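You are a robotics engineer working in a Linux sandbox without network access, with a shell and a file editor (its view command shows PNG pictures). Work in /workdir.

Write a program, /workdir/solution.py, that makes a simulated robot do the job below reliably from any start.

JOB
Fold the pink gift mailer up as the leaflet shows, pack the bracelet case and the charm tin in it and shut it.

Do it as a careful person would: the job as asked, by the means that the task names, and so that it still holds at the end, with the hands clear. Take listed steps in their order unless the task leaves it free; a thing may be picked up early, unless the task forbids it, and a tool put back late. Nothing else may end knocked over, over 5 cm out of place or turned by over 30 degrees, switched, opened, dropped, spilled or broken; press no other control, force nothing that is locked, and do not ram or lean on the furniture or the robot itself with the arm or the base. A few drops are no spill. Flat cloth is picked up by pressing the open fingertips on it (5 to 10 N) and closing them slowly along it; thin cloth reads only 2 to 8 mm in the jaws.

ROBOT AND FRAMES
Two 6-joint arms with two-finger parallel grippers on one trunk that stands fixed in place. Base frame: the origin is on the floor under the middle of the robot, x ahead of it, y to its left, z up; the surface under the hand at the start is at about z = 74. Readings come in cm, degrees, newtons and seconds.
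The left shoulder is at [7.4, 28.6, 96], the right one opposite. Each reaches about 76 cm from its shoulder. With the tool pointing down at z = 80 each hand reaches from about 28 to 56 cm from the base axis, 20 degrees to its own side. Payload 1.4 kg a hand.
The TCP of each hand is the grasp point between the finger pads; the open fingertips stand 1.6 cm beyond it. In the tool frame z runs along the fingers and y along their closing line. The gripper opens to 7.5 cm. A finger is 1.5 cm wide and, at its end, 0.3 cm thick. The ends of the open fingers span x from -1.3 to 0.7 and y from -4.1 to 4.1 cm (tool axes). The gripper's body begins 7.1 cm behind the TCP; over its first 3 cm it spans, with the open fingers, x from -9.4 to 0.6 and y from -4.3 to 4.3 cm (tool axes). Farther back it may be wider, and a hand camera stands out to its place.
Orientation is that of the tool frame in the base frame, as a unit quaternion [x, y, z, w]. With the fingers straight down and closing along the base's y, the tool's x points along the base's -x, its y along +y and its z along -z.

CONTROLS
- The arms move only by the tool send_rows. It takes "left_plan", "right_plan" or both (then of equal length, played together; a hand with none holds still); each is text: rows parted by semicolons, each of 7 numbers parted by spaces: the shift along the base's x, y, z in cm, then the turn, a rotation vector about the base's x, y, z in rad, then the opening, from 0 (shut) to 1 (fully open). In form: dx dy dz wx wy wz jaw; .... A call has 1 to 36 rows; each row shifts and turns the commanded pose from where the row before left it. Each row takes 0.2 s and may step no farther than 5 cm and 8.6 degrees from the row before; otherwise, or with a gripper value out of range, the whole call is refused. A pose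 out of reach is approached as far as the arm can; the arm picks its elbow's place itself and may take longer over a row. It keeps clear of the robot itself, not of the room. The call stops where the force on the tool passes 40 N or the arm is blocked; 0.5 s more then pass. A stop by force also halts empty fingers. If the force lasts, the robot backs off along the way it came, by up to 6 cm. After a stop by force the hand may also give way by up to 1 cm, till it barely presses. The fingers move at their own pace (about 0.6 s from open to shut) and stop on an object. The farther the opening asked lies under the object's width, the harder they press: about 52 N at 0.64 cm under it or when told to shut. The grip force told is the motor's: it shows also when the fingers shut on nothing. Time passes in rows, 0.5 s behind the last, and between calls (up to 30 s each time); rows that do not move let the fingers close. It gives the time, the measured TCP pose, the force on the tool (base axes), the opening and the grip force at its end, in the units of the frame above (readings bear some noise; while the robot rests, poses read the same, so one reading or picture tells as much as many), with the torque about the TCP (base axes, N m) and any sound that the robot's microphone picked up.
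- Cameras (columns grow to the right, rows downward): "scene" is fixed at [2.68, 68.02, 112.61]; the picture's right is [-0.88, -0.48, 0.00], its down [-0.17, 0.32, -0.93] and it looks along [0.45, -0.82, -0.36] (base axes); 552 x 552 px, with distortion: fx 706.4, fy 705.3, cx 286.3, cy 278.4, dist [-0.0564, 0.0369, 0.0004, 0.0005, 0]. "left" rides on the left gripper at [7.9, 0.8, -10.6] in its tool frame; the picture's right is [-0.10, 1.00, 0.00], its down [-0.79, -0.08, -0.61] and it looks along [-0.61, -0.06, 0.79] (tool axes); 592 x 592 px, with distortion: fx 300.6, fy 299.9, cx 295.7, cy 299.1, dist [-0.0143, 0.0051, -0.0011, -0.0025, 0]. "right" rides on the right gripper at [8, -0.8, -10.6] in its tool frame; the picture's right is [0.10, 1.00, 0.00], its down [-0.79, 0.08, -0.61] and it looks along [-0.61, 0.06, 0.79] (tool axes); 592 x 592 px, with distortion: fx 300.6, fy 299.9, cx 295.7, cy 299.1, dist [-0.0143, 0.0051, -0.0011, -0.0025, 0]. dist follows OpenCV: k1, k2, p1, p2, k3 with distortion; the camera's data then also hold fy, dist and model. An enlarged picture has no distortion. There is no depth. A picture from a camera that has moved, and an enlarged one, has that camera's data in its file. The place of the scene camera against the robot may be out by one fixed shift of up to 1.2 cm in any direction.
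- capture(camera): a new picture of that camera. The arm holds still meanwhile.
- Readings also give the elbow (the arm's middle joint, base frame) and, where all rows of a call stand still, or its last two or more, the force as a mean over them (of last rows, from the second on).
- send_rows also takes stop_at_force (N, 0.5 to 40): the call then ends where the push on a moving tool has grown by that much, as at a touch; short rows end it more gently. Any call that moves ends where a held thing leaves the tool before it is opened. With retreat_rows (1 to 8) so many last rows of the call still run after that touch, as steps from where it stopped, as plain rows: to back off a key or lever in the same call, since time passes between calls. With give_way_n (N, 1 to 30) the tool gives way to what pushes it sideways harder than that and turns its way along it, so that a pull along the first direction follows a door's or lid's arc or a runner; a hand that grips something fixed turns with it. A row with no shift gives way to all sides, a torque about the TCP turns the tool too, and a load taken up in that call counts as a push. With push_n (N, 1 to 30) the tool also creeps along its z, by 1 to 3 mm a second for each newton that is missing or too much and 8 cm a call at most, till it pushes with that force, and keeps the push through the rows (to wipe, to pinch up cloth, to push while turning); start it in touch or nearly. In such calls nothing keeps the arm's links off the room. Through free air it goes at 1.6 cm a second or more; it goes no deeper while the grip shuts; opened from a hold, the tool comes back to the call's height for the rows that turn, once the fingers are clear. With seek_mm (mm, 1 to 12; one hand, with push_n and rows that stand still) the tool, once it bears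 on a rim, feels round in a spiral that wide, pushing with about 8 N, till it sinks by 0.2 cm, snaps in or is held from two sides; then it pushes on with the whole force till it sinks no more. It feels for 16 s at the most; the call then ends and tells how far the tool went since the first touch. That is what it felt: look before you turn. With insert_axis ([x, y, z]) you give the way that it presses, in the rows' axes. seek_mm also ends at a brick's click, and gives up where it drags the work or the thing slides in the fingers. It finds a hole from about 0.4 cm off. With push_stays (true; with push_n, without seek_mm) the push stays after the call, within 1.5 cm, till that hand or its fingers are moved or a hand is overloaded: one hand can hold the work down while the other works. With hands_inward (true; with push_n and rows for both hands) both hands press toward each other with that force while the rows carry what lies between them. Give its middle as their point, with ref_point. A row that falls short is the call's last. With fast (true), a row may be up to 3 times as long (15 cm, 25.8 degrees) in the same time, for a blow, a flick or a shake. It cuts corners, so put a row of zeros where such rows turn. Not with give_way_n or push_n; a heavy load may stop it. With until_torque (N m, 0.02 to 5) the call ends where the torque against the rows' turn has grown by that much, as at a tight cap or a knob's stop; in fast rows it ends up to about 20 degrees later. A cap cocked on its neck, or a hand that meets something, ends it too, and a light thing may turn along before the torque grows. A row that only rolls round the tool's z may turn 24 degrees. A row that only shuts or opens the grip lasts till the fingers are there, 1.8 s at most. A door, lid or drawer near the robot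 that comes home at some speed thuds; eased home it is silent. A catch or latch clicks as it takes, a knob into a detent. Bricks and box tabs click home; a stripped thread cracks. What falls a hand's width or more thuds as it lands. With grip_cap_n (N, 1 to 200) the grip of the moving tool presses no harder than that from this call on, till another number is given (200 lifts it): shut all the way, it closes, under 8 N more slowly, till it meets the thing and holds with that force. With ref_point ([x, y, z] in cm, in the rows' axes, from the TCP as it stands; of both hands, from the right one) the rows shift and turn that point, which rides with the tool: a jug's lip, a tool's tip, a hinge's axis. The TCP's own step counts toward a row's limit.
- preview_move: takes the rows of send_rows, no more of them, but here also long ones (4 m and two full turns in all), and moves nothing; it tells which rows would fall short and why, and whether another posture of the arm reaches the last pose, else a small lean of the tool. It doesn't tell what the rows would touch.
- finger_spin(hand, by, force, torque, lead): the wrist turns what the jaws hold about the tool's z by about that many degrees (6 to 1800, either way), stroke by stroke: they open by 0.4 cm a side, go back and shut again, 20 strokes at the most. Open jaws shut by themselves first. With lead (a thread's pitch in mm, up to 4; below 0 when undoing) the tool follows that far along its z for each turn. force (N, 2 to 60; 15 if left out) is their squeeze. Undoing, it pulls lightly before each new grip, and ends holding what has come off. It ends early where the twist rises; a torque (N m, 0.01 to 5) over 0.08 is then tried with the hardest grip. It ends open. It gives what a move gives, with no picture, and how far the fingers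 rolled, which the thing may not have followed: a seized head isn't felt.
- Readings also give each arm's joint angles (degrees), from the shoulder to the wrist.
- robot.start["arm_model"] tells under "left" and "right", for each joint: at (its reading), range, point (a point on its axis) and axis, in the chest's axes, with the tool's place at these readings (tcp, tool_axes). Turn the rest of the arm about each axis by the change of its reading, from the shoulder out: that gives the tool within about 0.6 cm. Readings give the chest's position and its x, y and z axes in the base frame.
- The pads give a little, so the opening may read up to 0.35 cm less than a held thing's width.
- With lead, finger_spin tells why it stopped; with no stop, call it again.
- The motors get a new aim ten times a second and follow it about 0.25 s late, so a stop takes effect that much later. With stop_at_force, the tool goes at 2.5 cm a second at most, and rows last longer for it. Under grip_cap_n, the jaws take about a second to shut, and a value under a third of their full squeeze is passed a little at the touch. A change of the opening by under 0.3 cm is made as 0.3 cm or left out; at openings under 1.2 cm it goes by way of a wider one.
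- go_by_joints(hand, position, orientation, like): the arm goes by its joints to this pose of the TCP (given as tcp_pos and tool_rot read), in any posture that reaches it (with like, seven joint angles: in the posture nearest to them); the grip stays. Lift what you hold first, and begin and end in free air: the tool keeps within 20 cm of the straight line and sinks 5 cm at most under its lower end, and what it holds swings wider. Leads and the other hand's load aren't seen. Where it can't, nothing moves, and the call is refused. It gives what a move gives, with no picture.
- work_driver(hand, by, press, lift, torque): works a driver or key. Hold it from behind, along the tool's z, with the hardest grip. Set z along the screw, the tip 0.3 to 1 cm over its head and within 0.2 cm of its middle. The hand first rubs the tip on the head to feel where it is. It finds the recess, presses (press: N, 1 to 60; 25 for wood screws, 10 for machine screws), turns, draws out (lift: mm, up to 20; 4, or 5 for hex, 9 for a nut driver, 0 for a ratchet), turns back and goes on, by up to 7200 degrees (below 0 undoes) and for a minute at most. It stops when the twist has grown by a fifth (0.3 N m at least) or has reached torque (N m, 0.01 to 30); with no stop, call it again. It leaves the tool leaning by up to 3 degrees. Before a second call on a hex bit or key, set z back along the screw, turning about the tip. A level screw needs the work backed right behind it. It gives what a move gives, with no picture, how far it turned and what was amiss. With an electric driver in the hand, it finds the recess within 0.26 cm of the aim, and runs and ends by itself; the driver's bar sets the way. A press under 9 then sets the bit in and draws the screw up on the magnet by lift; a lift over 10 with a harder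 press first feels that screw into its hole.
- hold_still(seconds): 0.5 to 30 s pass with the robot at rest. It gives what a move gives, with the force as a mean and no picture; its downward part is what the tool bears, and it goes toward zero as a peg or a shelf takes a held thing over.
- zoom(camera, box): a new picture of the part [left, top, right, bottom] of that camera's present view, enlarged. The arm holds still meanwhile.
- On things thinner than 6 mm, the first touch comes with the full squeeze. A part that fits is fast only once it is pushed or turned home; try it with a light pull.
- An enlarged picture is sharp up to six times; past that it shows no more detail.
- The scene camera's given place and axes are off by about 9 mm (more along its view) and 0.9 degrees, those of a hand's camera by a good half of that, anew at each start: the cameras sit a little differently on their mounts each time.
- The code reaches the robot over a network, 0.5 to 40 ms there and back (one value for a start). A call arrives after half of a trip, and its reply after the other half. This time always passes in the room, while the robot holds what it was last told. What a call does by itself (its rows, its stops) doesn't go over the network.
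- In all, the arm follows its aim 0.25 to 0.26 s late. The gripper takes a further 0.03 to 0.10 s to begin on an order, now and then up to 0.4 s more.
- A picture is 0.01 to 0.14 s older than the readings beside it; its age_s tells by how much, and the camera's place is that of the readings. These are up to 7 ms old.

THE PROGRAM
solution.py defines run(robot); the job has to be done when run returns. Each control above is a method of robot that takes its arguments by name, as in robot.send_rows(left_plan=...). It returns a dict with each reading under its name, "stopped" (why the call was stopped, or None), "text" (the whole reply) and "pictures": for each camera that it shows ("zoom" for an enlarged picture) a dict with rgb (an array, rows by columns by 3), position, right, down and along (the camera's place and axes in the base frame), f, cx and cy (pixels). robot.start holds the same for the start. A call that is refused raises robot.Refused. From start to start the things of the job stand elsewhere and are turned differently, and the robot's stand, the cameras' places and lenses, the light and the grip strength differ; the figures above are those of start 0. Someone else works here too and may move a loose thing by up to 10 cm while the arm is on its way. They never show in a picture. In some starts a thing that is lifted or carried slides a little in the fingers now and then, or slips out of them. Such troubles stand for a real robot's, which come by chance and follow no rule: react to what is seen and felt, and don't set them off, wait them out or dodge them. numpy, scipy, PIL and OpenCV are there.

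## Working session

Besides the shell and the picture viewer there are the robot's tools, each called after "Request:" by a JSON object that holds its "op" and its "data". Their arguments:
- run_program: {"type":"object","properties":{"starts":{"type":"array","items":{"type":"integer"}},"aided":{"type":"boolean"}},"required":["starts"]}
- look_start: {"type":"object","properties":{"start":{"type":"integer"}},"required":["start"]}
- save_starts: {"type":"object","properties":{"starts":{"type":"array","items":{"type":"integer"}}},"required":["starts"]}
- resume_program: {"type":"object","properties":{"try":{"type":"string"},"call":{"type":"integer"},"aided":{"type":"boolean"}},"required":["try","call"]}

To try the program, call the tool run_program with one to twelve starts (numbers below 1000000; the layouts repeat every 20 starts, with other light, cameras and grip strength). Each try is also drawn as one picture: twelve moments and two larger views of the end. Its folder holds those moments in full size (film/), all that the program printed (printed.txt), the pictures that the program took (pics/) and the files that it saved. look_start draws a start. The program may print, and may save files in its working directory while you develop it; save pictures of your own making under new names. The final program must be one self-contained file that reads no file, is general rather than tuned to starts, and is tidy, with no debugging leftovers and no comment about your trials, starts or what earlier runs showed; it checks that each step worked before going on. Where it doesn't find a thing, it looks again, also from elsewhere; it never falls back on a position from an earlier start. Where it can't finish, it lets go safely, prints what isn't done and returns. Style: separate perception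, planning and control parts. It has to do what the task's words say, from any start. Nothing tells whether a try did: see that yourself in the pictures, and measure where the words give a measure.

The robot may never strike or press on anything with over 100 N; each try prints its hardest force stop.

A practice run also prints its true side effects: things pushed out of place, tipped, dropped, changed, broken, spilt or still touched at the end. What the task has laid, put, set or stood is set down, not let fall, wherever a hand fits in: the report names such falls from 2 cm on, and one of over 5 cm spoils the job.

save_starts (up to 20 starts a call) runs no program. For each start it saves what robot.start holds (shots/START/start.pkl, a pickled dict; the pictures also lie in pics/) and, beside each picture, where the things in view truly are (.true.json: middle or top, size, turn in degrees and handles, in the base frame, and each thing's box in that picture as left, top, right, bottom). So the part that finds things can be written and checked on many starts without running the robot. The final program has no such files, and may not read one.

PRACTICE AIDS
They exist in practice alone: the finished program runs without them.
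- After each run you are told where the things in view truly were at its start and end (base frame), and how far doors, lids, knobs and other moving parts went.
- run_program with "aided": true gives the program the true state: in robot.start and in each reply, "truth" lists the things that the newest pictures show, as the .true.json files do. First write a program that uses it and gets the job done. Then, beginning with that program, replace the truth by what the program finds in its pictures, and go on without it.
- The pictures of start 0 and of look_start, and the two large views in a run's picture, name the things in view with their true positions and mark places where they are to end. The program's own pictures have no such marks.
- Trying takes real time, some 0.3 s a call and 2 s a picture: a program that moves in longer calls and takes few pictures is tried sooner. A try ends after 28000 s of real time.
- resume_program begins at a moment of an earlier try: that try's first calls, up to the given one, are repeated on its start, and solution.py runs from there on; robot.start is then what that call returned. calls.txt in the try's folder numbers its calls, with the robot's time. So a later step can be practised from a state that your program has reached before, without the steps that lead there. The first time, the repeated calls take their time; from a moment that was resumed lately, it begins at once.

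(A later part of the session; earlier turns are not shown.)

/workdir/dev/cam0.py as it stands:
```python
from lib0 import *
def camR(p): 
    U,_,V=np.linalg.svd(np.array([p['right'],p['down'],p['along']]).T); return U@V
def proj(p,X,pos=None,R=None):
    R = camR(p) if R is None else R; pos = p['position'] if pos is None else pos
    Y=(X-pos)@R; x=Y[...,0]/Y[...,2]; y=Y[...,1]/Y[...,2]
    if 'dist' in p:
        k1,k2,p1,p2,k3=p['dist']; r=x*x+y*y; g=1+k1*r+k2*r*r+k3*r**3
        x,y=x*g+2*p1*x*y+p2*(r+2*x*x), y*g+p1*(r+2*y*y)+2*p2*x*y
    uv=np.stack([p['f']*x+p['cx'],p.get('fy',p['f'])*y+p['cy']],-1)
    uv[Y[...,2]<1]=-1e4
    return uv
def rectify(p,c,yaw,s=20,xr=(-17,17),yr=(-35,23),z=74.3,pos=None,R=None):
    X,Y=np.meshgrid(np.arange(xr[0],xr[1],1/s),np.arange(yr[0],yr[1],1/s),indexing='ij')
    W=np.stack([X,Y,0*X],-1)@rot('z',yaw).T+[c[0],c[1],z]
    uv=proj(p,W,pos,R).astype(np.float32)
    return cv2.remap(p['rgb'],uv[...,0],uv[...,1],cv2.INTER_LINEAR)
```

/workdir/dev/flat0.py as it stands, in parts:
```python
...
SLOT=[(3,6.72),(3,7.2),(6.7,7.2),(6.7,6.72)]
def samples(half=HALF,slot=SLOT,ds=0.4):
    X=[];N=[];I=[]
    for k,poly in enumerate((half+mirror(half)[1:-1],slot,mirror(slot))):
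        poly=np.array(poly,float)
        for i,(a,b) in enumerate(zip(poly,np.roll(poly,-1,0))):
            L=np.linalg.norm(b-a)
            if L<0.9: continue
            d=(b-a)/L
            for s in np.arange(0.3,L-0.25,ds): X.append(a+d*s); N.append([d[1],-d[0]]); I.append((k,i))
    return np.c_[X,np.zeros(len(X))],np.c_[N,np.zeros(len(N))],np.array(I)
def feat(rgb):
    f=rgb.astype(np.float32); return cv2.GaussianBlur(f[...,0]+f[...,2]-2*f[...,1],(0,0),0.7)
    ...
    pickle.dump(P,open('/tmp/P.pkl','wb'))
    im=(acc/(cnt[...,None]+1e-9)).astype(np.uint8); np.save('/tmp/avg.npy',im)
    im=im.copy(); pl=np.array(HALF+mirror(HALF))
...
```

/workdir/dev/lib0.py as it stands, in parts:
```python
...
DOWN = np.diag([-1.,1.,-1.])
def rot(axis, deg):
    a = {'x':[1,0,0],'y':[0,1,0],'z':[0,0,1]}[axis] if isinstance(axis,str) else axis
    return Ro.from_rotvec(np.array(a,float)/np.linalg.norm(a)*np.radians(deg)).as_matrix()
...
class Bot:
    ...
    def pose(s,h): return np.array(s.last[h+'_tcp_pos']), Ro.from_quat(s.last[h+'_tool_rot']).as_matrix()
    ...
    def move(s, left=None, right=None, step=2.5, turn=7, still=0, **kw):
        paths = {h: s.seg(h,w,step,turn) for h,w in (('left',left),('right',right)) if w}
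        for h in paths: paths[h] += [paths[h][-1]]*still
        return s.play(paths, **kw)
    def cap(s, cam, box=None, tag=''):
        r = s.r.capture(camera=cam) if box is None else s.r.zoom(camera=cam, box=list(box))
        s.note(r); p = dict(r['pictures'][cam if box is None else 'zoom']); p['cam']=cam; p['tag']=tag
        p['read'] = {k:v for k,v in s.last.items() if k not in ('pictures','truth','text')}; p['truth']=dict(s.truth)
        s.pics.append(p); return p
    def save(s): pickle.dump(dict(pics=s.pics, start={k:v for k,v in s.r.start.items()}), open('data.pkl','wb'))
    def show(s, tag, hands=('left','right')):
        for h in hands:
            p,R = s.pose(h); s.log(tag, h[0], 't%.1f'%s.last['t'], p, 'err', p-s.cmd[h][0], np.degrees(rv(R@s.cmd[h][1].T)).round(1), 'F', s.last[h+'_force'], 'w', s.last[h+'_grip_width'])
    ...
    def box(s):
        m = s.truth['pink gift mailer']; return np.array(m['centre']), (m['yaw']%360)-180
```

View /tmp/a.png

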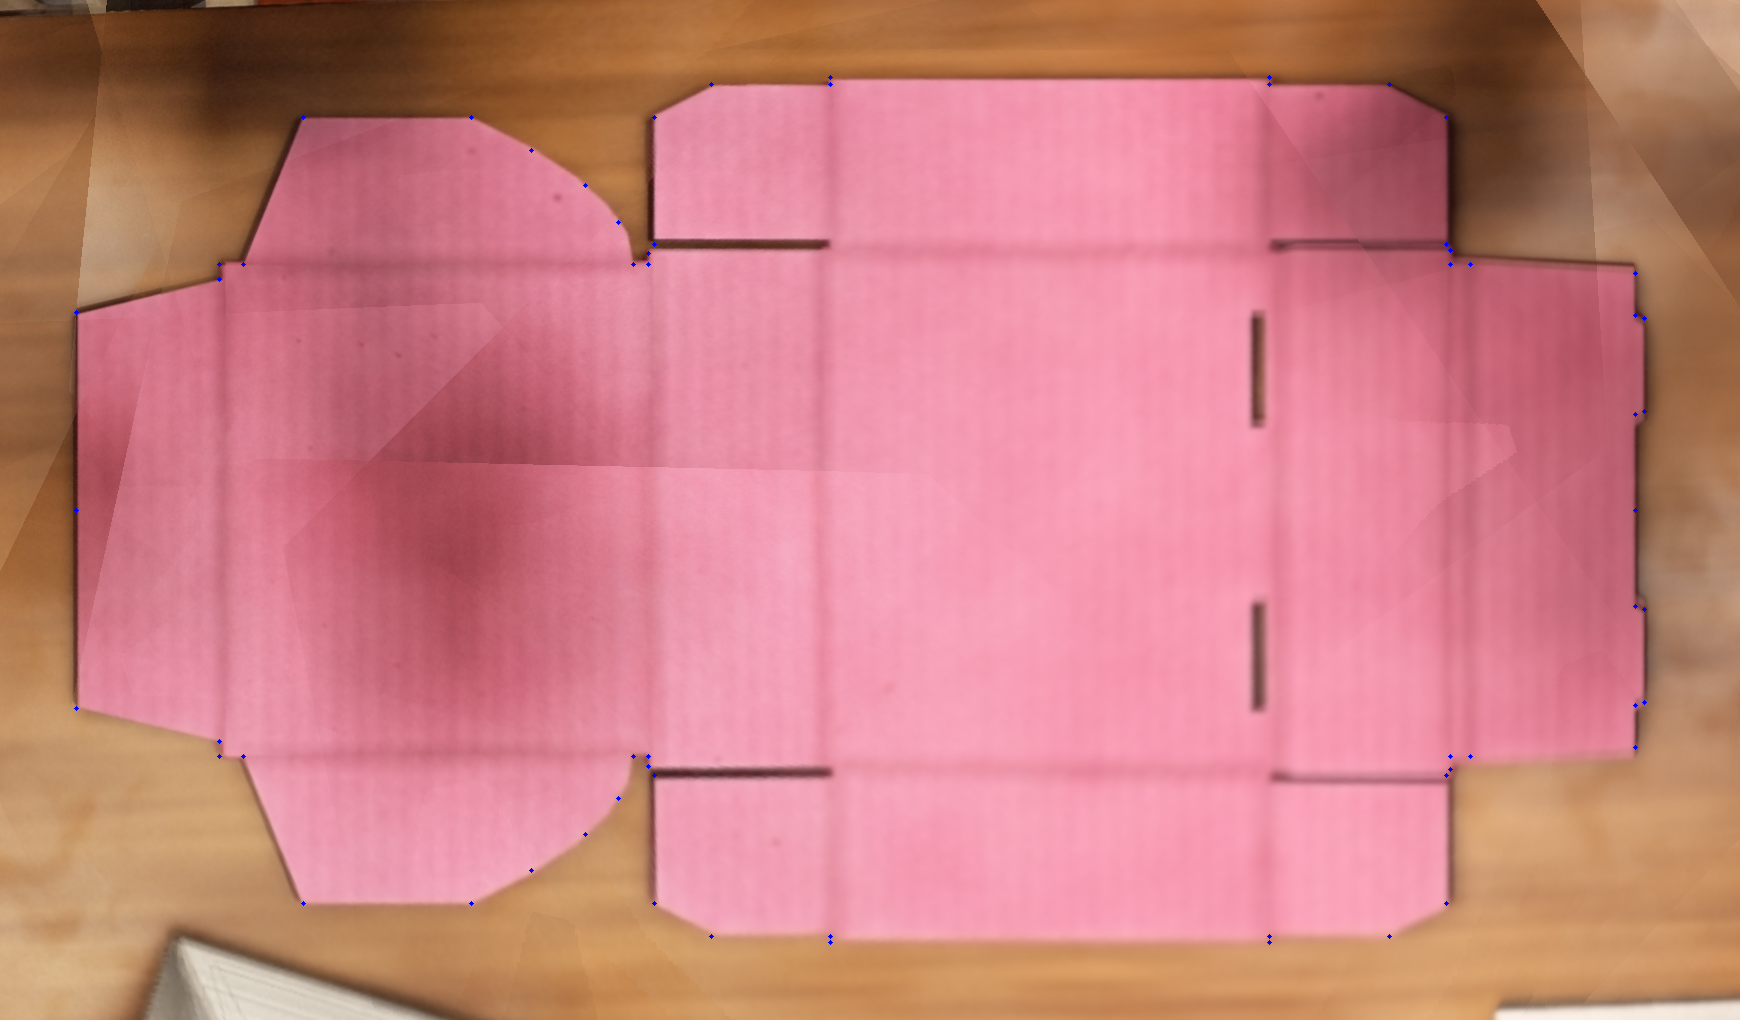

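```bash
cd /workdir/dev; cat > meas.py <<'E'
from flat0 import *
im=np.load('/tmp/avg.npy'); F=feat(im)
def edge(p0,d,rng=0.7,w=0.3):
    out=[]
    for sx in (1,-1):
        p=np.array(p0)*[sx,1]; dd=np.array(d,float)*[sx,1]; t=np.array([-dd[1],dd[0]])
        s=np.arange(-rng,rng,0.01); Q=p+s[:,None,None]*dd+np.linspace(-w,w,9)[None,:,None]*t
        pr=map_coordinates(F,[(Q[...,0]+17)*30,(Q[...,1]+35)*30],order=1).mean(1)
        g=pr[:-8]-pr[8:]; k=g.argmax(); out.append(((p+s[k+4]*dd)*[sx,1]))
    return np.mean(out,0).round(2), (out[0]-out[1]).round(2)
for n,p,d,r in [('flapend',(3,-32.45),(0,-1),.7),('flapside',(6.75,-31.8),(1,0),.7),('flapside',(7.55,-28.4),(1,0),.7),('lidend',(7.95,-27.67),(0,-1),.4),('wing',(9,-26.6),(0,-1),.7),('wing',(12.5,-25.1),(0,-1),.7),('wingtop',(13.1,-22),(1,0),.7),
 *[('wingc',(x,y),(0,1),.8) for x,y in [(12.6,-18.4),(12,-17.3),(11.4,-16.3),(10.8,-15.5),(10.2,-14.8),(9.6,-14.3),(9,-14),(8.5,-13.9)]],
 ('bear end',(11,-13.2),(0,-1),.5),('beartop',(14.2,-9),(1,0),.7),('bearlow',(8.95,-10),(-1,0),.25),('backw',(8.65,-10),(1,0),.25),('side',(14.4,0),(1,0),.7),('cham',(13.65,-12.25),(1,0),.7),
 ('fearlow',(8.95,11),(-1,0),.2),('frontw',(8.75,11),(1,0),.2),('fearend',(11,13.2),(0,1),.5),('cham',(13.65,12.25),(1,0),.7),('inner',(8.4,14.5),(1,0),.5),('inner',(8.2,19),(1,0),.5),('innerend',(1,19.5),(0,1),.6),('innerend',(7.4,19.5),(0,1),.6),('tab',(4.8,19.8),(0,1),.6),
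 ('slot',(4.8,6.72),(0,1),.3),('slot',(4.8,7.2),(0,-1),.3)]:
    print(n,*edge(p,d,r,0.1 if n in('wingc','lidend') else 0.3))
print(edge((3,6.96),(1,0),.5,.1),edge((6.7,6.96),(-1,0),.5,.1),edge((3.2,19.65),(-1,0),.5,.03),edge((6.5,19.65),(1,0),.5,.03))
E
python3 meas.py
cat > armerr.py <<'E'
from flat0 import *
from scipy.optimize import least_squares
D=pickle.load(open('../runs/004_start14/data.pkl','rb')); P=pickle.load(open('/tmp/P.pkl','rb'))
for h in ('left','right'):
    K=Kin(D['start']['arm_model'][h]); S=[p for p in P if p['cam']==h and 'fit' in p and p['fit']['n']>110]
    dat=[]
    for p in S:
        q=np.array(p['read'][h+'_joint angles'])[J]; t=np.array(p['read'][h+'_tcp_pos']); R=Ro.from_quat(p['read'][h+'_tool_rot']).as_matrix()
        pp,RR,Pj,A,_=K.fk(q,True); dat.append((q,t,R,Pj,A,p))
    print('fk err',np.std([K.fk(d[0])[0]-d[1] for d in dat],0), 'cam in tool',np.mean([(d[5]['position']-d[1])@d[2] for d in dat],0),np.std([(d[5]['position']-d[1])@d[2] for d in dat],0))
    def grav(Pj,A,t,R):
        com=[(Pj[1]+Pj[2])/2,(Pj[2]+Pj[3])/2,Pj[4],Pj[5]+(t-Pj[5])*0.3]; m=[1.5,1.0,0.7,0.9]; first=[1,2,3,5]
        return np.array([sum(mm*np.cross(c-Pj[i],[0,0,-9.81])@A[i]/100 for c,mm,f in zip(com,m,first) if f>=i) for i in range(6)])
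    for mode in ('off','off+grav','off+grav+scale','off+grav+base'):
        def pred(x,d):
            q,t,R,Pj,A,p=d; dq=np.radians(x[:6].copy())
            if 'grav' in mode: dq=dq+np.radians(x[12:18])*grav(Pj,A,t,R)
            if 'scale' in mode: dq=dq+np.radians(x[18:24])*np.radians(q-K.at)
            p0,R0=K.fk(q); p1,R1=K.fk(q+np.degrees(dq)); dR=R1@R0.T
            cp=p1+dR@(p['position']-p0)+dR@R@x[6:9]; cR=dR@ex(R@np.radians(x[9:12]))@camR(p)
            if 'base' in mode: B=ex(np.radians(x[21:24])); cp=B@(cp-Pj[0])+Pj[0]+x[18:21]; cR=B@cR
            return cp,cR
        def res(x,raw=False):
            out=[]
            for d in dat:
                cp,cR=pred(x,d); f=d[5]['fit']; e=np.r_[f['pos']-cp,rv(f['R']@cR.T)]
                if raw: v=d[1]-cp; out.append(np.r_[e[:3]+np.cross(e[3:],v),np.degrees(e[3:])])
                else: out.append(np.linalg.solve(np.linalg.cholesky(f['cov']+np.diag([.05**2]*3+[.003**2]*3)),e))
            return np.array(out) if raw else np.r_[np.concatenate(out),x/np.r_[[3]*6,[.5]*3,[.7]*3,[1]*6,[2]*6]]
        o=least_squares(res,np.zeros(24),loss='soft_l1'); print(h,mode,'res tcp/rot',res(o.x,True).std(0)); print('   ',o.x)
E
python3 armerr.py
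```

```text
flapend [  3.   -32.44] [0. 0.]
flapside [  6.71 -31.8 ] [0. 0.]
flapside [  7.52 -28.4 ] [0.02 0.  ]
lidend [  7.95 -27.65] [0.   0.02]
wing [  9.   -26.61] [0. 0.]
wing [ 12.5  -25.21] [ 0.   -0.04]
wingtop [ 13.1 -22. ] [0.01 0.  ]
wingc [ 12.6  -18.22] [ 0.   -0.03]
wingc [ 12.   -17.12] [ 0.   -0.07]
wingc [ 11.4  -16.22] [ 0.   -0.02]
wingc [ 10.8  -15.45] [0.   0.02]
wingc [ 10.2 -14.8] [ 0.   -0.03]
wingc [  9.6  -14.36] [ 0.   -0.04]
wingc [  9.   -14.04] [0. 0.]
wingc [  8.5  -13.95] [ 0.   -0.03]
bear end [ 11.   -13.24] [ 0.   -0.01]
beartop [14.2 -9. ] [-0.01  0.  ]
bearlow [  8.96 -10.  ] [-0.12  0.  ]
backw [  8.66 -10.  ] [-0.13  0.  ]
side [14.38  0.  ] [-0.02  0.  ]
cham [ 13.64 -12.25] [0. 0.]
fearlow [ 9.07 11.  ] [0.08 0.  ]
frontw [ 8.7 11. ] [0.07 0.  ]
fearend [11.   13.27] [0.   0.06]
cham [13.69 12.25] [0.11 0.  ]
inner [ 8.33 14.5 ] [0.28 0.  ]
inner [ 8.23 19.  ] [0.12 0.  ]
innerend [ 1.   19.49] [0. 0.]
innerend [ 7.4  19.48] [0.   0.03]
tab [ 4.8  19.79] [0. 0.]
slot [4.8  6.73] [0.   0.02]
slot [4.8  7.15] [0.   0.02]
(array([2.95, 6.96]), array([0.34, 0.  ])) (array([6.62, 6.96]), array([-0.05,  0.  ])) (array([ 3.12, 19.65]), array([0.35, 0.  ])) (array([ 6.51, 19.65]), array([0.13, 0.  ]))
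fk err [0.02 0.02 0.02] cam in tool [  7.91   0.76 -10.63] [0.03 0.04 0.03]
left off res tcp/rot [0.23 0.17 0.21 0.28 0.49 0.21]
    [ 0.51 -0.6   1.44 -2.38  1.31  1.32 -0.36 -0.24  0.04 -0.39 -0.42 -0.04  0.    0.    0.    0.    0.    0.    0.    0.    0.    0.    0.    0.  ]
left off+grav res tcp/rot [0.24 0.17 0.21 0.26 0.46 0.21]
    [ 0.47 -1.19  1.45 -2.17  1.32  1.29 -0.34 -0.24  0.19 -0.32 -0.46 -0.04  0.    0.06 -0.03  0.31  0.28  0.39  0.    0.    0.    0.    0.    0.  ]
left off+grav+scale res tcp/rot [0.24 0.17 0.21 0.26 0.43 0.22]
    [ 0.5  -2.43  1.54 -1.97  1.31  1.22 -0.33 -0.23  0.22 -0.31 -0.46 -0.03 -0.    0.23 -0.1   0.49 -0.05  0.28  0.08 -0.92  0.32  0.31 -0.23 -0.08]
left off+grav+base res tcp/rot [0.25 0.15 0.21 0.25 0.47 0.21]
    [ 0.23 -0.21  0.96 -2.03  1.27  1.25 -0.27 -0.19  0.21 -0.25 -0.56 -0.02  0.    0.03 -0.04  0.28  0.57  0.46 -0.26 -0.12 -0.04  0.15 -0.46 -0.1 ]
fk err [0.02 0.02 0.02] cam in tool [  7.97  -0.82 -10.53] [0.04 0.03 0.02]
right off res tcp/rot [0.23 0.42 0.36 0.3  0.39 0.4 ]
    [ 0.58  1.82 -2.79  4.31  1.55 -2.76 -1.31  0.08  1.12  0.34  0.48 -0.01  0.    0.    0.    0.    0.    0.    0.    0.    0.    0.    0.    0.  ]
right off+grav res tcp/rot [0.21 0.41 0.28 0.31 0.4  0.42]
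    [ 0.68  2.51 -2.97  3.99  1.79 -2.64 -1.25  0.13  1.23  0.38  0.21 -0.03  0.   -0.1  -0.01  1.    0.38  0.07  0.    0.    0.    0.    0.    0.  ]
right off+grav+scale res tcp/rot [0.14 0.21 0.2  0.38 0.49 0.68]
    [-0.26  0.94 -4.18  3.81  1.18 -3.28 -1.09  0.19  1.12  0.7   0.19 -0.11  0.    0.22  0.18 -1.77 -0.48 -0.64 -2.42 -3.75 -0.29 -2.33 -1.16 -0.4 ]
right off+grav+base res tcp/rot [0.07 0.08 0.06 0.28 0.18 0.39]
    [ 0.05 -0.21  0.63  2.97  1.32 -3.02 -0.99  0.16  0.84  0.22  0.09 -0.15  0.    0.05  0.04  0.67  1.09  0.36  1.7   0.67 -0.12 -0.22 -0.86  0.02]
```

```bash
cd /workdir/dev; python3 - <<'E'
s=open('flat0.py').read()
a=s.index('HALF='); b=s.index('def samples')
s=s[:a]+'''HALF=[(0,-32.45),(6.57,-32.45),(7.68,-27.66),(8.2,-27.66),(8.2,-26.93),(13.1,-24.97),(13.1,-19.25),(12.2,-17.45),(11.2,-15.95),(10.2,-14.8),(9.2,-14.12),(8.2,-13.9),(8.2,-13.36),(8.65,-13.36),(8.95,-13.25),(13.1,-13.25),(14.2,-11.3),(14.2,-7.33),(14.38,-7.33),
 (14.38,7.33),(14.2,7.33),(14.2,11.3),(13.1,13.25),(8.95,13.25),(8.75,13.35),(8.45,13.35),(8.45,14.0),(8.2,19.49),(6.55,19.49),(6.45,19.79),(3.15,19.79),(3.05,19.49),(0,19.49)]
SLOT=[(3,6.73),(3,7.16),(6.62,7.16),(6.62,6.73)]
'''+s[b:]
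open('flat0.py','w').write(s)
s=open('armerr.py').read()
s=s.replace("('off','off+grav','off+grav+scale','off+grav+base')","('off+base','off+grav+base')")
s+='''    for d,r in zip(dat,res(o.x,True)): print(d[0],r,d[5]['fit']['n'],d[5]['read'][h+'_force'], 'raw tip err',(d[5]['fit']['pos']+d[5]['fit']['R']@camR(d[5]).T@(d[1]-d[5]['position'])-d[1]))
'''
open('armerr.py','w').write(s)
E
python3 flat0.py >/dev/null; python3 armerr.py
```

```text
fk err [0.02 0.02 0.02] cam in tool [  7.91   0.77 -10.63] [0.03 0.04 0.03]
left off+base res tcp/rot [0.1  0.12 0.08 0.2  0.2  0.23]
    [ 0.26  0.1   0.71 -1.95  1.25  1.52 -0.27 -0.15  0.17 -0.2  -0.54 -0.    0.   -0.   -0.   -0.    0.    0.   -0.46 -0.15 -0.22  0.35 -0.86 -0.11]
left off+grav+base res tcp/rot [0.08 0.12 0.08 0.19 0.17 0.22]
    [ 0.29 -0.19  0.61 -1.89  1.33  1.57 -0.26 -0.16  0.35 -0.19 -0.51 -0.    0.    0.04  0.01  0.4   0.63  0.04 -0.43 -0.13 -0.13  0.17 -0.99 -0.13]
[13.8 29.8 68.9 87.3 88.8 13.1] [-0.03 -0.14  0.07  0.36 -0.18 -0.11] 238 [-8.0, 1.9, -2.3] raw tip err [ 0.32 -0.5  -0.4 ]
[18.6 31.7 66.3 87.9 88.1 17.8] [ 0.02 -0.13  0.05  0.25 -0.06 -0.13] 233 [-6.8, 2.6, -2.4] raw tip err [ 0.37 -0.54 -0.46]
[ 26.7   5.1 120.4  47.6  95.5 -81.6] [ 0.04 -0.09  0.02  0.09  0.12 -0.22] 234 [3.0, -2.7, -0.9] raw tip err [-0.27 -0.5  -0.1 ]
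[ 16.5  31.6 106.7  47.4  81.2 -57.9] [-0.05 -0.01  0.03  0.12  0.07 -0.31] 216 [-6.2, 1.0, 2.5] raw tip err [-0.09 -0.46 -0.2 ]
[-12.2  14.7 110.   59.3  81.3 -39.2] [ 0.01  0.02 -0.1  -0.05  0.17 -0.05] 233 [0.2, 1.6, -3.0] raw tip err [ 0.18 -0.24 -0.39]
[ 15.1  10.  129.7  30.8  70.7 -77.5] [-0.01  0.13  0.04  0.05 -0.09  0.24] 271 [-3.0, 1.4, 1.0] raw tip err [-0.24 -0.26 -0.04]
[-18.9  17.2 118.6  67.   77.4 -28.3] [ 0.03 -0.08 -0.11 -0.16  0.05 -0.06] 238 [-4.1, -1.9, 0.6] raw tip err [ 0.18 -0.19 -0.79]
[ 23.1  22.8 113.7  54.9  61.8 -65.5] [-0.05 -0.01 -0.08 -0.05 -0.34  0.27] 177 [-5.1, 1.3, 0.4] raw tip err [-0.25 -0.45 -0.44]
[ 32.2  10.4 140.2  10.8  90.5 -22.9] [ 0.02  0.02 -0.05 -0.18  0.08  0.13] 270 [2.3, -0.7, 0.7] raw tip err [ 0.13 -0.48 -0.1 ]
[ 17.2  24.2 101.7  43.  100.8 -29. ] [-0.1   0.13  0.14  0.39 -0.19  0.17] 170 [-5.6, 1.9, -1.1] raw tip err [ 0.03 -0.38  0.08]
[ -14.6   -2.   134.5   48.1   61.  -113.4] [ 0.04 -0.01  0.04 -0.09 -0.01  0.01] 243 [0.6, 0.0, 2.9] raw tip err [-0.33 -0.22 -0.14]
[ -15.2    2.2  126.2   66.5   86.1 -102.1] [ 0.3   0.41  0.2  -0.36  0.44 -0.68] 111 [-0.6, -0.2, -2.8] raw tip err [ 0.05  0.24 -0.07]
[-25.8   3.6 137.1  48.4  67.4  -8.9] [ 0.07 -0.04 -0.07 -0.03 -0.   -0.17] 238 [3.1, 2.6, -1.1] raw tip err [ 0.3   0.02 -0.65]
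[-4.5 32.1 91.  66.  67.1  8.8] [-0.09  0.04  0.02  0.17 -0.28  0.1 ] 196 [-6.7, -0.7, -0.2] raw tip err [ 0.2  -0.13 -0.52]
[  8.   -0.1 125.4  50.9  67.  -45.2] [-0.06  0.01 -0.05 -0.05  0.07  0.18] 311 [2.7, 0.1, 0.0] raw tip err [-0.05 -0.42 -0.29]
[ 35.1 -13.5 164.5   8.2  89.2 -29.3] [ 0.09 -0.07 -0.02 -0.26  0.11  0.12] 236 [-1.2, 2.7, -1.1] raw tip err [ 0.19 -0.54 -0.13]
[ -9.2  -6.8 139.5  21.9  96.2 -29.5] [-0.03  0.01  0.02 -0.15 -0.07 -0.22] 134 [-4.0, -1.8, -1.3] raw tip err [ 0.15 -0.21  0.1 ]
[-20.1  -0.1 136.   36.4  68.5 -74.2] [ 0.04 -0.13 -0.08 -0.06  0.13 -0.12] 215 [4.9, 0.8, -0.5] raw tip err [-0.03 -0.4  -0.16]
[ 34.7  -7.6 137.6  14.9  91.6 -17.4] [-0.02 -0.1   0.04 -0.02  0.08 -0.09] 322 [-3.3, 2.8, -1.4] raw tip err [-0.06 -0.67  0.15]
fk err [0.02 0.02 0.02] cam in tool [  7.97  -0.82 -10.53] [0.04 0.03 0.02]
right off+base res tcp/rot [0.07 0.06 0.06 0.19 0.23 0.24]
    [ 0.06  0.19  1.04  2.89  1.26 -3.04 -1.05  0.12  0.55  0.26  0.13 -0.13  0.   -0.   -0.    0.    0.    0.    1.69  0.65 -0.24 -0.29 -0.7   0.03]
right off+grav+base res tcp/rot [0.05 0.06 0.06 0.17 0.15 0.24]
    [ 0.04 -0.27  0.65  2.97  1.35 -3.05 -1.01  0.17  0.81  0.22  0.12 -0.15  0.    0.05  0.04  0.68  1.01  0.42  1.71  0.65 -0.16 -0.14 -0.83  0.02]
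[19.3 30.7 67.7 85.1 88.3 18.4] [-0.11  0.04  0.01 -0.16 -0.26  0.09] 281 [-9.1, -2.9, -3.9] raw tip err [ 1.08 -0.21 -0.77]
[22.4 32.6 65.  85.  88.  21.6] [-0.08 -0.02  0.01 -0.05 -0.29  0.02] 277 [-8.3, -4.0, -4.4] raw tip err [ 1.16 -0.35 -0.82]
[ 23.1  -5.4 160.6   2.4  71.8 -46.2] [ 0.    0.01  0.03 -0.03  0.08  0.04] 149 [0.7, 1.1, 1.0] raw tip err [ 0.63  0.61 -0.9 ]
[ -7.2  15.2 134.1  23.6  77.2 -94.2] [-0.02  0.03 -0.01 -0.03  0.01  0.03] 164 [-1.1, 0.9, 2.7] raw tip err [-0.04  1.64 -0.83]
[ -2.9 -10.  135.   30.8  82.9 -26.8] [ 0.02 -0.04 -0.01 -0.08 -0.09 -0.22] 222 [0.9, -1.6, -3.7] raw tip err [ 0.91  0.76 -0.97]
[ 25.1  18.7 125.9  20.2  87.5 -41.3] [ 0.05 -0.15 -0.01 -0.03  0.05 -0.19] 163 [-4.6, -3.3, 1.7] raw tip err [ 0.76  0.24 -0.88]
[ 19.4  17.1 123.1   9.3  87.8  33.1] [-0.11 -0.09  0.    0.6  -0.13  0.86] 120 [5.1, 1.4, -1.0] raw tip err [ 1.16 -0.62 -1.18]
[ -0.5  20.7 123.8  23.4  57.5 -51.6] [ 0.04  0.02  0.    0.07 -0.02  0.04] 243 [-5.2, 1.1, 1.4] raw tip err [ 0.64  1.31 -0.56]
[  4.8   7.2 128.3  23.8  91.   13.8] [-0.06 -0.08 -0.1   0.13 -0.16  0.01] 121 [2.6, -0.7, -3.4] raw tip err [ 0.93 -0.18 -0.98]
[-18.4   9.3 116.8  55.4  80.6 -17.5] [-0.    0.   -0.01 -0.07 -0.13 -0.1 ] 208 [-4.3, 2.0, -1.0] raw tip err [ 0.93  0.91 -0.7 ]
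[ 39.9 -17.6 147.2  32.   84.1 -55.1] [-0.    0.04  0.04 -0.01  0.24 -0.22] 174 [3.4, 2.2, 0.6] raw tip err [ 0.56  0.26 -1.09]
[ 21.2  11.8 131.9   9.  117.1   5.3] [ 0.04  0.05 -0.13  0.15 -0.18  0.4 ] 115 [-4.2, -2.4, 0.8] raw tip err [ 1.36 -0.32 -0.68]
[-10.3 -18.3 149.9  36.9  62.5 -80.1] [ 0.06 -0.04  0.02  0.09 -0.05 -0.04] 268 [-2.6, 1.4, -0.2] raw tip err [ 0.38  1.68 -0.78]
[ 13.5   8.4 129.5  27.4 101.5 -89.2] [-0.01 -0.12 -0.04  0.14 -0.07 -0.17] 153 [-4.5, -1.6, 1.0] raw tip err [ 0.06  0.63 -1.3 ]
[ 20.5  23.4 114.2  24.6  64.4 -10.7] [-0.07 -0.1   0.08 -0.04 -0.28 -0.1 ] 205 [-0.9, -1.3, 2.2] raw tip err [ 1.    0.3  -0.86]
[  4.2  19.3 108.3  46.1  90.5 -91.5] [-0.08  0.02 -0.12  0.27  0.07  0.04] 166 [6.2, 0.9, -0.5] raw tip err [-0.19  1.17 -1.09]
[  0.6  23.6 119.3  37.1  78.1 -61.5] [-0.03  0.02  0.01  0.02  0.02  0.22] 190 [1.1, 1.0, 2.3] raw tip err [ 0.38  1.24 -0.56]
[ 16.   10.7 120.2  36.5  93.8 -32.5] [-0.   -0.01 -0.06 -0.03  0.29  0.12] 149 [-0.2, -0.8, -4.0] raw tip err [ 0.82  0.45 -0.89]
[ -2.   21.6 106.7  51.3  86.6 -30.7] [ 0.    0.03  0.11 -0.25 -0.14  0.12] 113 [-7.0, 0.8, 0.8] raw tip err [ 0.8   0.84 -0.55]
[ 18.4 -34.1 157.1  27.9  89.6 -37.4] [ 0.04  0.06  0.01 -0.    0.02 -0.08] 255 [3.1, 0.1, 1.4] raw tip err [ 0.97  0.62 -1.18]
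```

```bash
cd /workdir; cat > solution.py <<'E'
import sys; sys.path.insert(0,'/workdir/dev')
from cam0 import *
def run(robot):
    b = Bot(robot); c,yaw = b.box()
    b.move(left=[([30,40,95],DOWN)], right=[([30,-40,95],DOWN)])
    b.move(right=[([38,0,82],rot('z',90)@DOWN)],still=2)
    b.cap('right',(190,235,290,335),'tipL'); b.cap('right',(345,235,445,335),'tipR')
    b.move(right=[([38,0,82],rot('z',90)@DOWN,0.0)],still=6)
    b.cap('right',(250,235,350,335),'tipC')
    def look(tag):
        p=b.cap('left'); u=proj(p,b.pose('right')[0]+[0,0,2.5]); b.cap('left',np.clip([u[0]-110,u[1]-110,u[0]+110,u[1]+110],0,592).astype(int).tolist(),tag)
    b.move(right=[([38,-4,86],rot('z',90)@DOWN,0.0)],left=[([38,9,82],rot('z',-90)@rot('y',-40)@DOWN,1.0)],still=3); b.show('a'); look('a')
    b.move(right=[([38,-4,86],DOWN,0.0)],still=3); look('b')
    b.move(right=[([38,-8,86],DOWN,1.0)],still=5); look('c')
    b.save()
E
```

```text
(no output)
```

Request:
{"op": "run_program", "data": {"starts": [14]}}

```text
start 14: the program crashed; ended at 0 s after 0 calls; force stops 0; side effects: none; picture: runs/005_start14/film.png
truly, at the start (base frame, cm): pink gift mailer middle [38.2, 3.9, 74.1], turned 177.0 degrees; bracelet case middle [41.8, -40.7, 74.9], turned 24.0 degrees; pink gift mailer inside top [38.2, 3.7, 74.3], turned 177.0 degrees; charm tin middle [38.3, 33.7, 74.8], turned -66.0 degrees; pink gift mailer wall top middle [38.8, 17.6, 74.1], turned to -0.0 degrees (shut 90.0, open 0.0); pink gift mailer front wall middle [38.7, 14.4, 74.1], turned to -0.0 degrees (shut 90.0, open 0.0); pink gift mailer inner wall middle [38.9, 20.7, 74.1], turned to -0.0 degrees (shut 90.0, open 0.0); pink gift mailer right front ear middle [27.2, 14.6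, 74.1], turned to -0.0 degrees (shut 90.0, open 0.0); pink gift mailer left front ear middle [50.1, 13.6, 74.1], turned to -0.0 degrees (shut 90.0, open 0.0); pink gift mailer right lid wing middle [26.8, -16.5, 74.1], turned to 0.0 degrees (shut 90.0, open 0.0); pink gift mailer right side middle [26.7, 4.4, 74.1], turned to -0.0 degrees (shut 90.0, open 0.0); pink gift mailer lid middle [37.2, -16.6, 74.1], turned to 0.0 degrees (shut 90.0, open 0.0); pink gift mailer right back ear middle [26.2, -5.9, 74.1], turned to 0.0 degrees (shut 90.0, open 0.0); pink gift mailer back wall middle [37.7, -6.7, 74.1], turned to -0.0 degrees (shut 90.0, open 0.0); pink gift mailer lid flap middle [36.8, -26.2, 74.1], turned to 0.0 degrees (shut 90.0, open 0.0); pink gift mailer left side middle [49.7, 3.3, 74.1], turned to -0.0 degrees (shut 90.0, open 0.0)
truly, at the end (base frame, cm): pink gift mailer middle [38.2, 3.9, 74.1], turned 177.0 degrees; bracelet case middle [41.8, -40.7, 74.9], turned 24.0 degrees; pink gift mailer inside top [38.2, 3.7, 74.3], turned 177.0 degrees; charm tin middle [38.3, 33.7, 74.8], turned -66.0 degrees; pink gift mailer wall top middle [38.8, 17.6, 74.1], turned to -0.0 degrees (shut 90.0, open 0.0); pink gift mailer front wall middle [38.7, 14.4, 74.1], turned to -0.0 degrees (shut 90.0, open 0.0); pink gift mailer inner wall middle [38.9, 20.7, 74.1], turned to -0.0 degrees (shut 90.0, open 0.0); pink gift mailer right front ear middle [27.2, 14.6, 74.1], turned to -0.0 degrees (shut 90.0, open 0.0); pink gift mailer left front ear middle [50.1, 13.6, 74.1], turned to -0.0 degrees (shut 90.0, open 0.0); pink gift mailer right lid wing middle [26.8, -16.5, 74.1], turned to 0.0 degrees (shut 90.0, open 0.0); pink gift mailer right side middle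 [26.7, 4.4, 74.1], turned to -0.0 degrees (shut 90.0, open 0.0); pink gift mailer lid middle [37.2, -16.6, 74.1], turned to 0.0 degrees (shut 90.0, open 0.0); pink gift mailer right back ear middle [26.2, -5.9, 74.1], turned to 0.0 degrees (shut 90.0, open 0.0); pink gift mailer back wall middle [37.7, -6.7, 74.1], turned to -0.0 degrees (shut 90.0, open 0.0); pink gift mailer lid flap middle [36.8, -26.2, 74.1], turned to 0.0 degrees (shut 90.0, open 0.0); pink gift mailer left side middle [49.7, 3.3, 74.1], turned to -0.0 degrees (shut 90.0, open 0.0)
truly, parts that move: pink gift mailer wall top turns from 90 (shut) to 0 (open) degrees: -0 at the start, -0 to -0 on the way, -0 at the end; pink gift mailer front wall turns from 90 (shut) to 0 (open) degrees: -0 at the start, -0 to -0 on the way, -0 at the end; pink gift mailer inner wall turns from 90 (shut) to 0 (open) degrees: -0 at the start, -0 to -0 on the way, -0 at the end; pink gift mailer right front ear turns from 90 (shut) to 0 (open) degrees: -0 at the start, -0 to -0 on the way, -0 at the end; pink gift mailer left front ear turns from 90 (shut) to 0 (open) degrees: -0 at the start, -0 to -0 on the way, -0 at the end; pink gift mailer right lid wing turns from 90 (shut) to 0 (open) degrees: 0 at the start, 0 to 0 on the way, 0 at the end; pink gift mailer right side turns from 90 (shut) to 0 (open) degrees: -0 at the start, -0 to -0 on the way, -0 at the end; pink gift mailer lid turns from 90 (shut) to 0 (open) degrees: 0 at the start, 0 to 0 on the way, 0 at the end
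Traceback (most recent call last):
  File "solution.py", line 4, in run
    b = Bot(robot); c,yaw = b.box()
                            ~~~~~^^
  File "/workdir/dev/lib0.py", line 94, in box
    m = s.truth['pink gift mailer']; return np.array(m['centre']), (m['yaw']%360)-180
        ~~~~~~~^^^^^^^^^^^^^^^^^^^^
KeyError: 'pink gift mailer'
```

```bash
cd /workdir; d=$(ls -d runs/* | tail -1); cat $d/log.txt; python3 - <<E
import cv2,glob,numpy as np
ims=[(255*(cv2.imread(f)/255.)**0.55).astype(np.uint8) for f in sorted(glob.glob('$d/pics/*zoom.png'))]
ims=[cv2.resize(i,(500,500)) for i in ims]
cv2.imwrite('/tmp/a.png',np.vstack([np.hstack(ims[:3]),np.hstack(ims[3:])]))
E
```

```text
Traceback (most recent call last):
  File "<stdin>", line 4, in <module>
ValueError: need at least one array to concatenate
```

View /tmp/a.png

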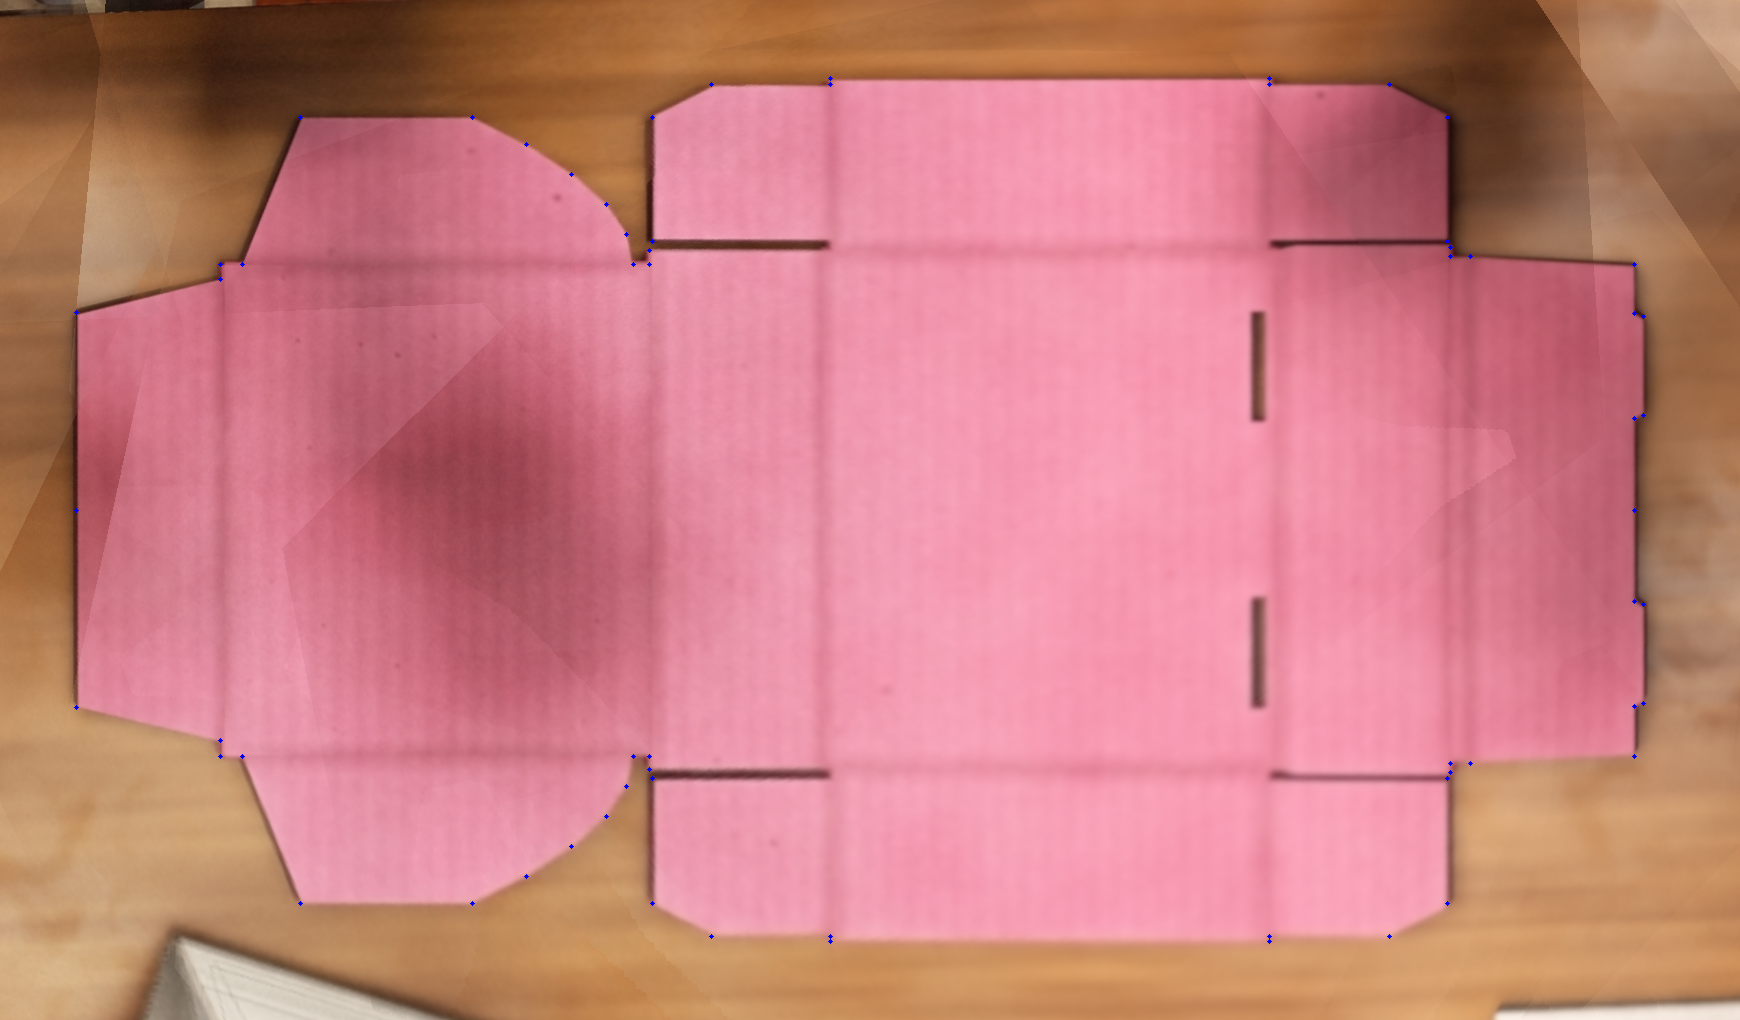

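Request:
{"op": "run_program", "data": {"starts": [14], "aided": true}}

```text
start 14: the program ran to its end; ended at 20 s after 15 calls; force stops 0; side effects: none; picture: runs/006_start14/film.png
truly, at the start (base frame, cm): pink gift mailer middle [38.2, 3.9, 74.1], turned 177.0 degrees; bracelet case middle [41.8, -40.7, 74.9], turned 24.0 degrees; pink gift mailer inside top [38.2, 3.7, 74.3], turned 177.0 degrees; charm tin middle [38.3, 33.7, 74.8], turned -66.0 degrees; pink gift mailer wall top middle [38.8, 17.6, 74.1], turned to -0.0 degrees (shut 90.0, open 0.0); pink gift mailer front wall middle [38.7, 14.4, 74.1], turned to -0.0 degrees (shut 90.0, open 0.0); pink gift mailer inner wall middle [38.9, 20.7, 74.1], turned to -0.0 degrees (shut 90.0, open 0.0); pink gift mailer right front ear middle [27.2, 14.6, 74.1], turned to -0.0 degrees (shut 90.0, open 0.0); pink gift mailer left front ear middle [50.1, 13.6, 74.1], turned to -0.0 degrees (shut 90.0, open 0.0); pink gift mailer right lid wing middle [26.8, -16.5, 74.1], turned to 0.0 degrees (shut 90.0, open 0.0); pink gift mailer right side middle [26.7, 4.4, 74.1], turned to -0.0 degrees (shut 90.0, open 0.0); pink gift mailer lid middle [37.2, -16.6, 74.1], turned to 0.0 degrees (shut 90.0, open 0.0); pink gift mailer right back ear middle [26.2, -5.9, 74.1], turned to 0.0 degrees (shut 90.0, open 0.0); pink gift mailer back wall middle [37.7, -6.7, 74.1], turned to -0.0 degrees (shut 90.0, open 0.0); pink gift mailer lid flap middle [36.8, -26.2, 74.1], turned to 0.0 degrees (shut 90.0, open 0.0); pink gift mailer left side middle [49.7, 3.3, 74.1], turned to -0.0 degrees (shut 90.0, open 0.0)
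truly, at the end (base frame, cm): pink gift mailer middle [38.2, 3.9, 74.1], turned 177.0 degrees; bracelet case middle [41.8, -40.7, 74.9], turned 24.0 degrees; pink gift mailer inside top [38.2, 3.7, 74.3], turned 177.0 degrees; charm tin middle [38.3, 33.7, 74.8], turned -66.0 degrees; pink gift mailer front wall middle [38.7, 14.4, 74.1], turned to -0.0 degrees (shut 90.0, open 0.0); pink gift mailer wall top middle [38.8, 17.6, 74.1], turned to -0.0 degrees (shut 90.0, open 0.0); pink gift mailer back wall middle [37.7, -6.7, 74.1], turned to -0.0 degrees (shut 90.0, open 0.0); pink gift mailer inner wall middle [38.9, 20.7, 74.1], turned to -0.0 degrees (shut 90.0, open 0.0); pink gift mailer lid middle [37.2, -16.6, 74.1], turned to 0.0 degrees (shut 90.0, open 0.0); pink gift mailer right front ear middle [27.2, 14.6, 74.1], turned to -0.0 degrees (shut 90.0, open 0.0); pink gift mailer right side middle [26.7, 4.4, 74.1], turned to -0.0 degrees (shut 90.0, open 0.0); pink gift mailer left front ear middle [50.1, 13.6, 74.1], turned to -0.0 degrees (shut 90.0, open 0.0); pink gift mailer left side middle [49.7, 3.3, 74.1], turned to -0.0 degrees (shut 90.0, open 0.0); pink gift mailer left back ear middle [49.2, -6.9, 74.1], turned to 0.0 degrees (shut 90.0, open 0.0); pink gift mailer right back ear middle [26.2, -5.9, 74.1], turned to 0.0 degrees (shut 90.0, open 0.0); pink gift mailer left lid wing middle [47.6, -17.4, 74.1], turned to 0.0 degrees (shut 90.0, open 0.0)
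truly, parts that move: pink gift mailer wall top turns from 90 (shut) to 0 (open) degrees: -0 at the start, -0 to -0 on the way, -0 at the end; pink gift mailer front wall turns from 90 (shut) to 0 (open) degrees: -0 at the start, -0 to -0 on the way, -0 at the end; pink gift mailer inner wall turns from 90 (shut) to 0 (open) degrees: -0 at the start, -0 to -0 on the way, -0 at the end; pink gift mailer right front ear turns from 90 (shut) to 0 (open) degrees: -0 at the start, -0 to -0 on the way, -0 at the end; pink gift mailer left front ear turns from 90 (shut) to 0 (open) degrees: -0 at the start, -0 to -0 on the way, -0 at the end; pink gift mailer right lid wing turns from 90 (shut) to 0 (open) degrees: 0 at the start, 0 to 0 on the way, 0 at the end; pink gift mailer right side turns from 90 (shut) to 0 (open) degrees: -0 at the start, -0 to -0 on the way, -0 at the end; pink gift mailer lid turns from 90 (shut) to 0 (open) degrees: 0 at the start, 0 to 0 on the way, 0 at the end
```

```bash
cd /workdir; rm /tmp/a.png; d=$(ls -d runs/* | tail -1); cat $d/log.txt; python3 - <<E
import cv2,glob,numpy as np
ims=[(255*(cv2.imread(f)/255.)**0.55).astype(np.uint8) for f in sorted(glob.glob('$d/pics/*zoom.png'))]
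ims=[cv2.resize(i,(440,440)) for i in ims]
cv2.imwrite('/tmp/a.png',np.vstack([np.hstack(ims[:3]),np.hstack(ims[3:])]))
E
```

```text
a l t13.7 [37.86  9.33 81.91] err [-0.14  0.33 -0.09] [0.5 0.4 0.6] F [2.4, 0.0, 0.9] w 7.5
a r t13.7 [37.82 -3.8  85.86] err [-0.18  0.2  -0.14] [ 0.4  0.1 -0.3] F [4.8, 4.9, -1.7] w 0.0
```

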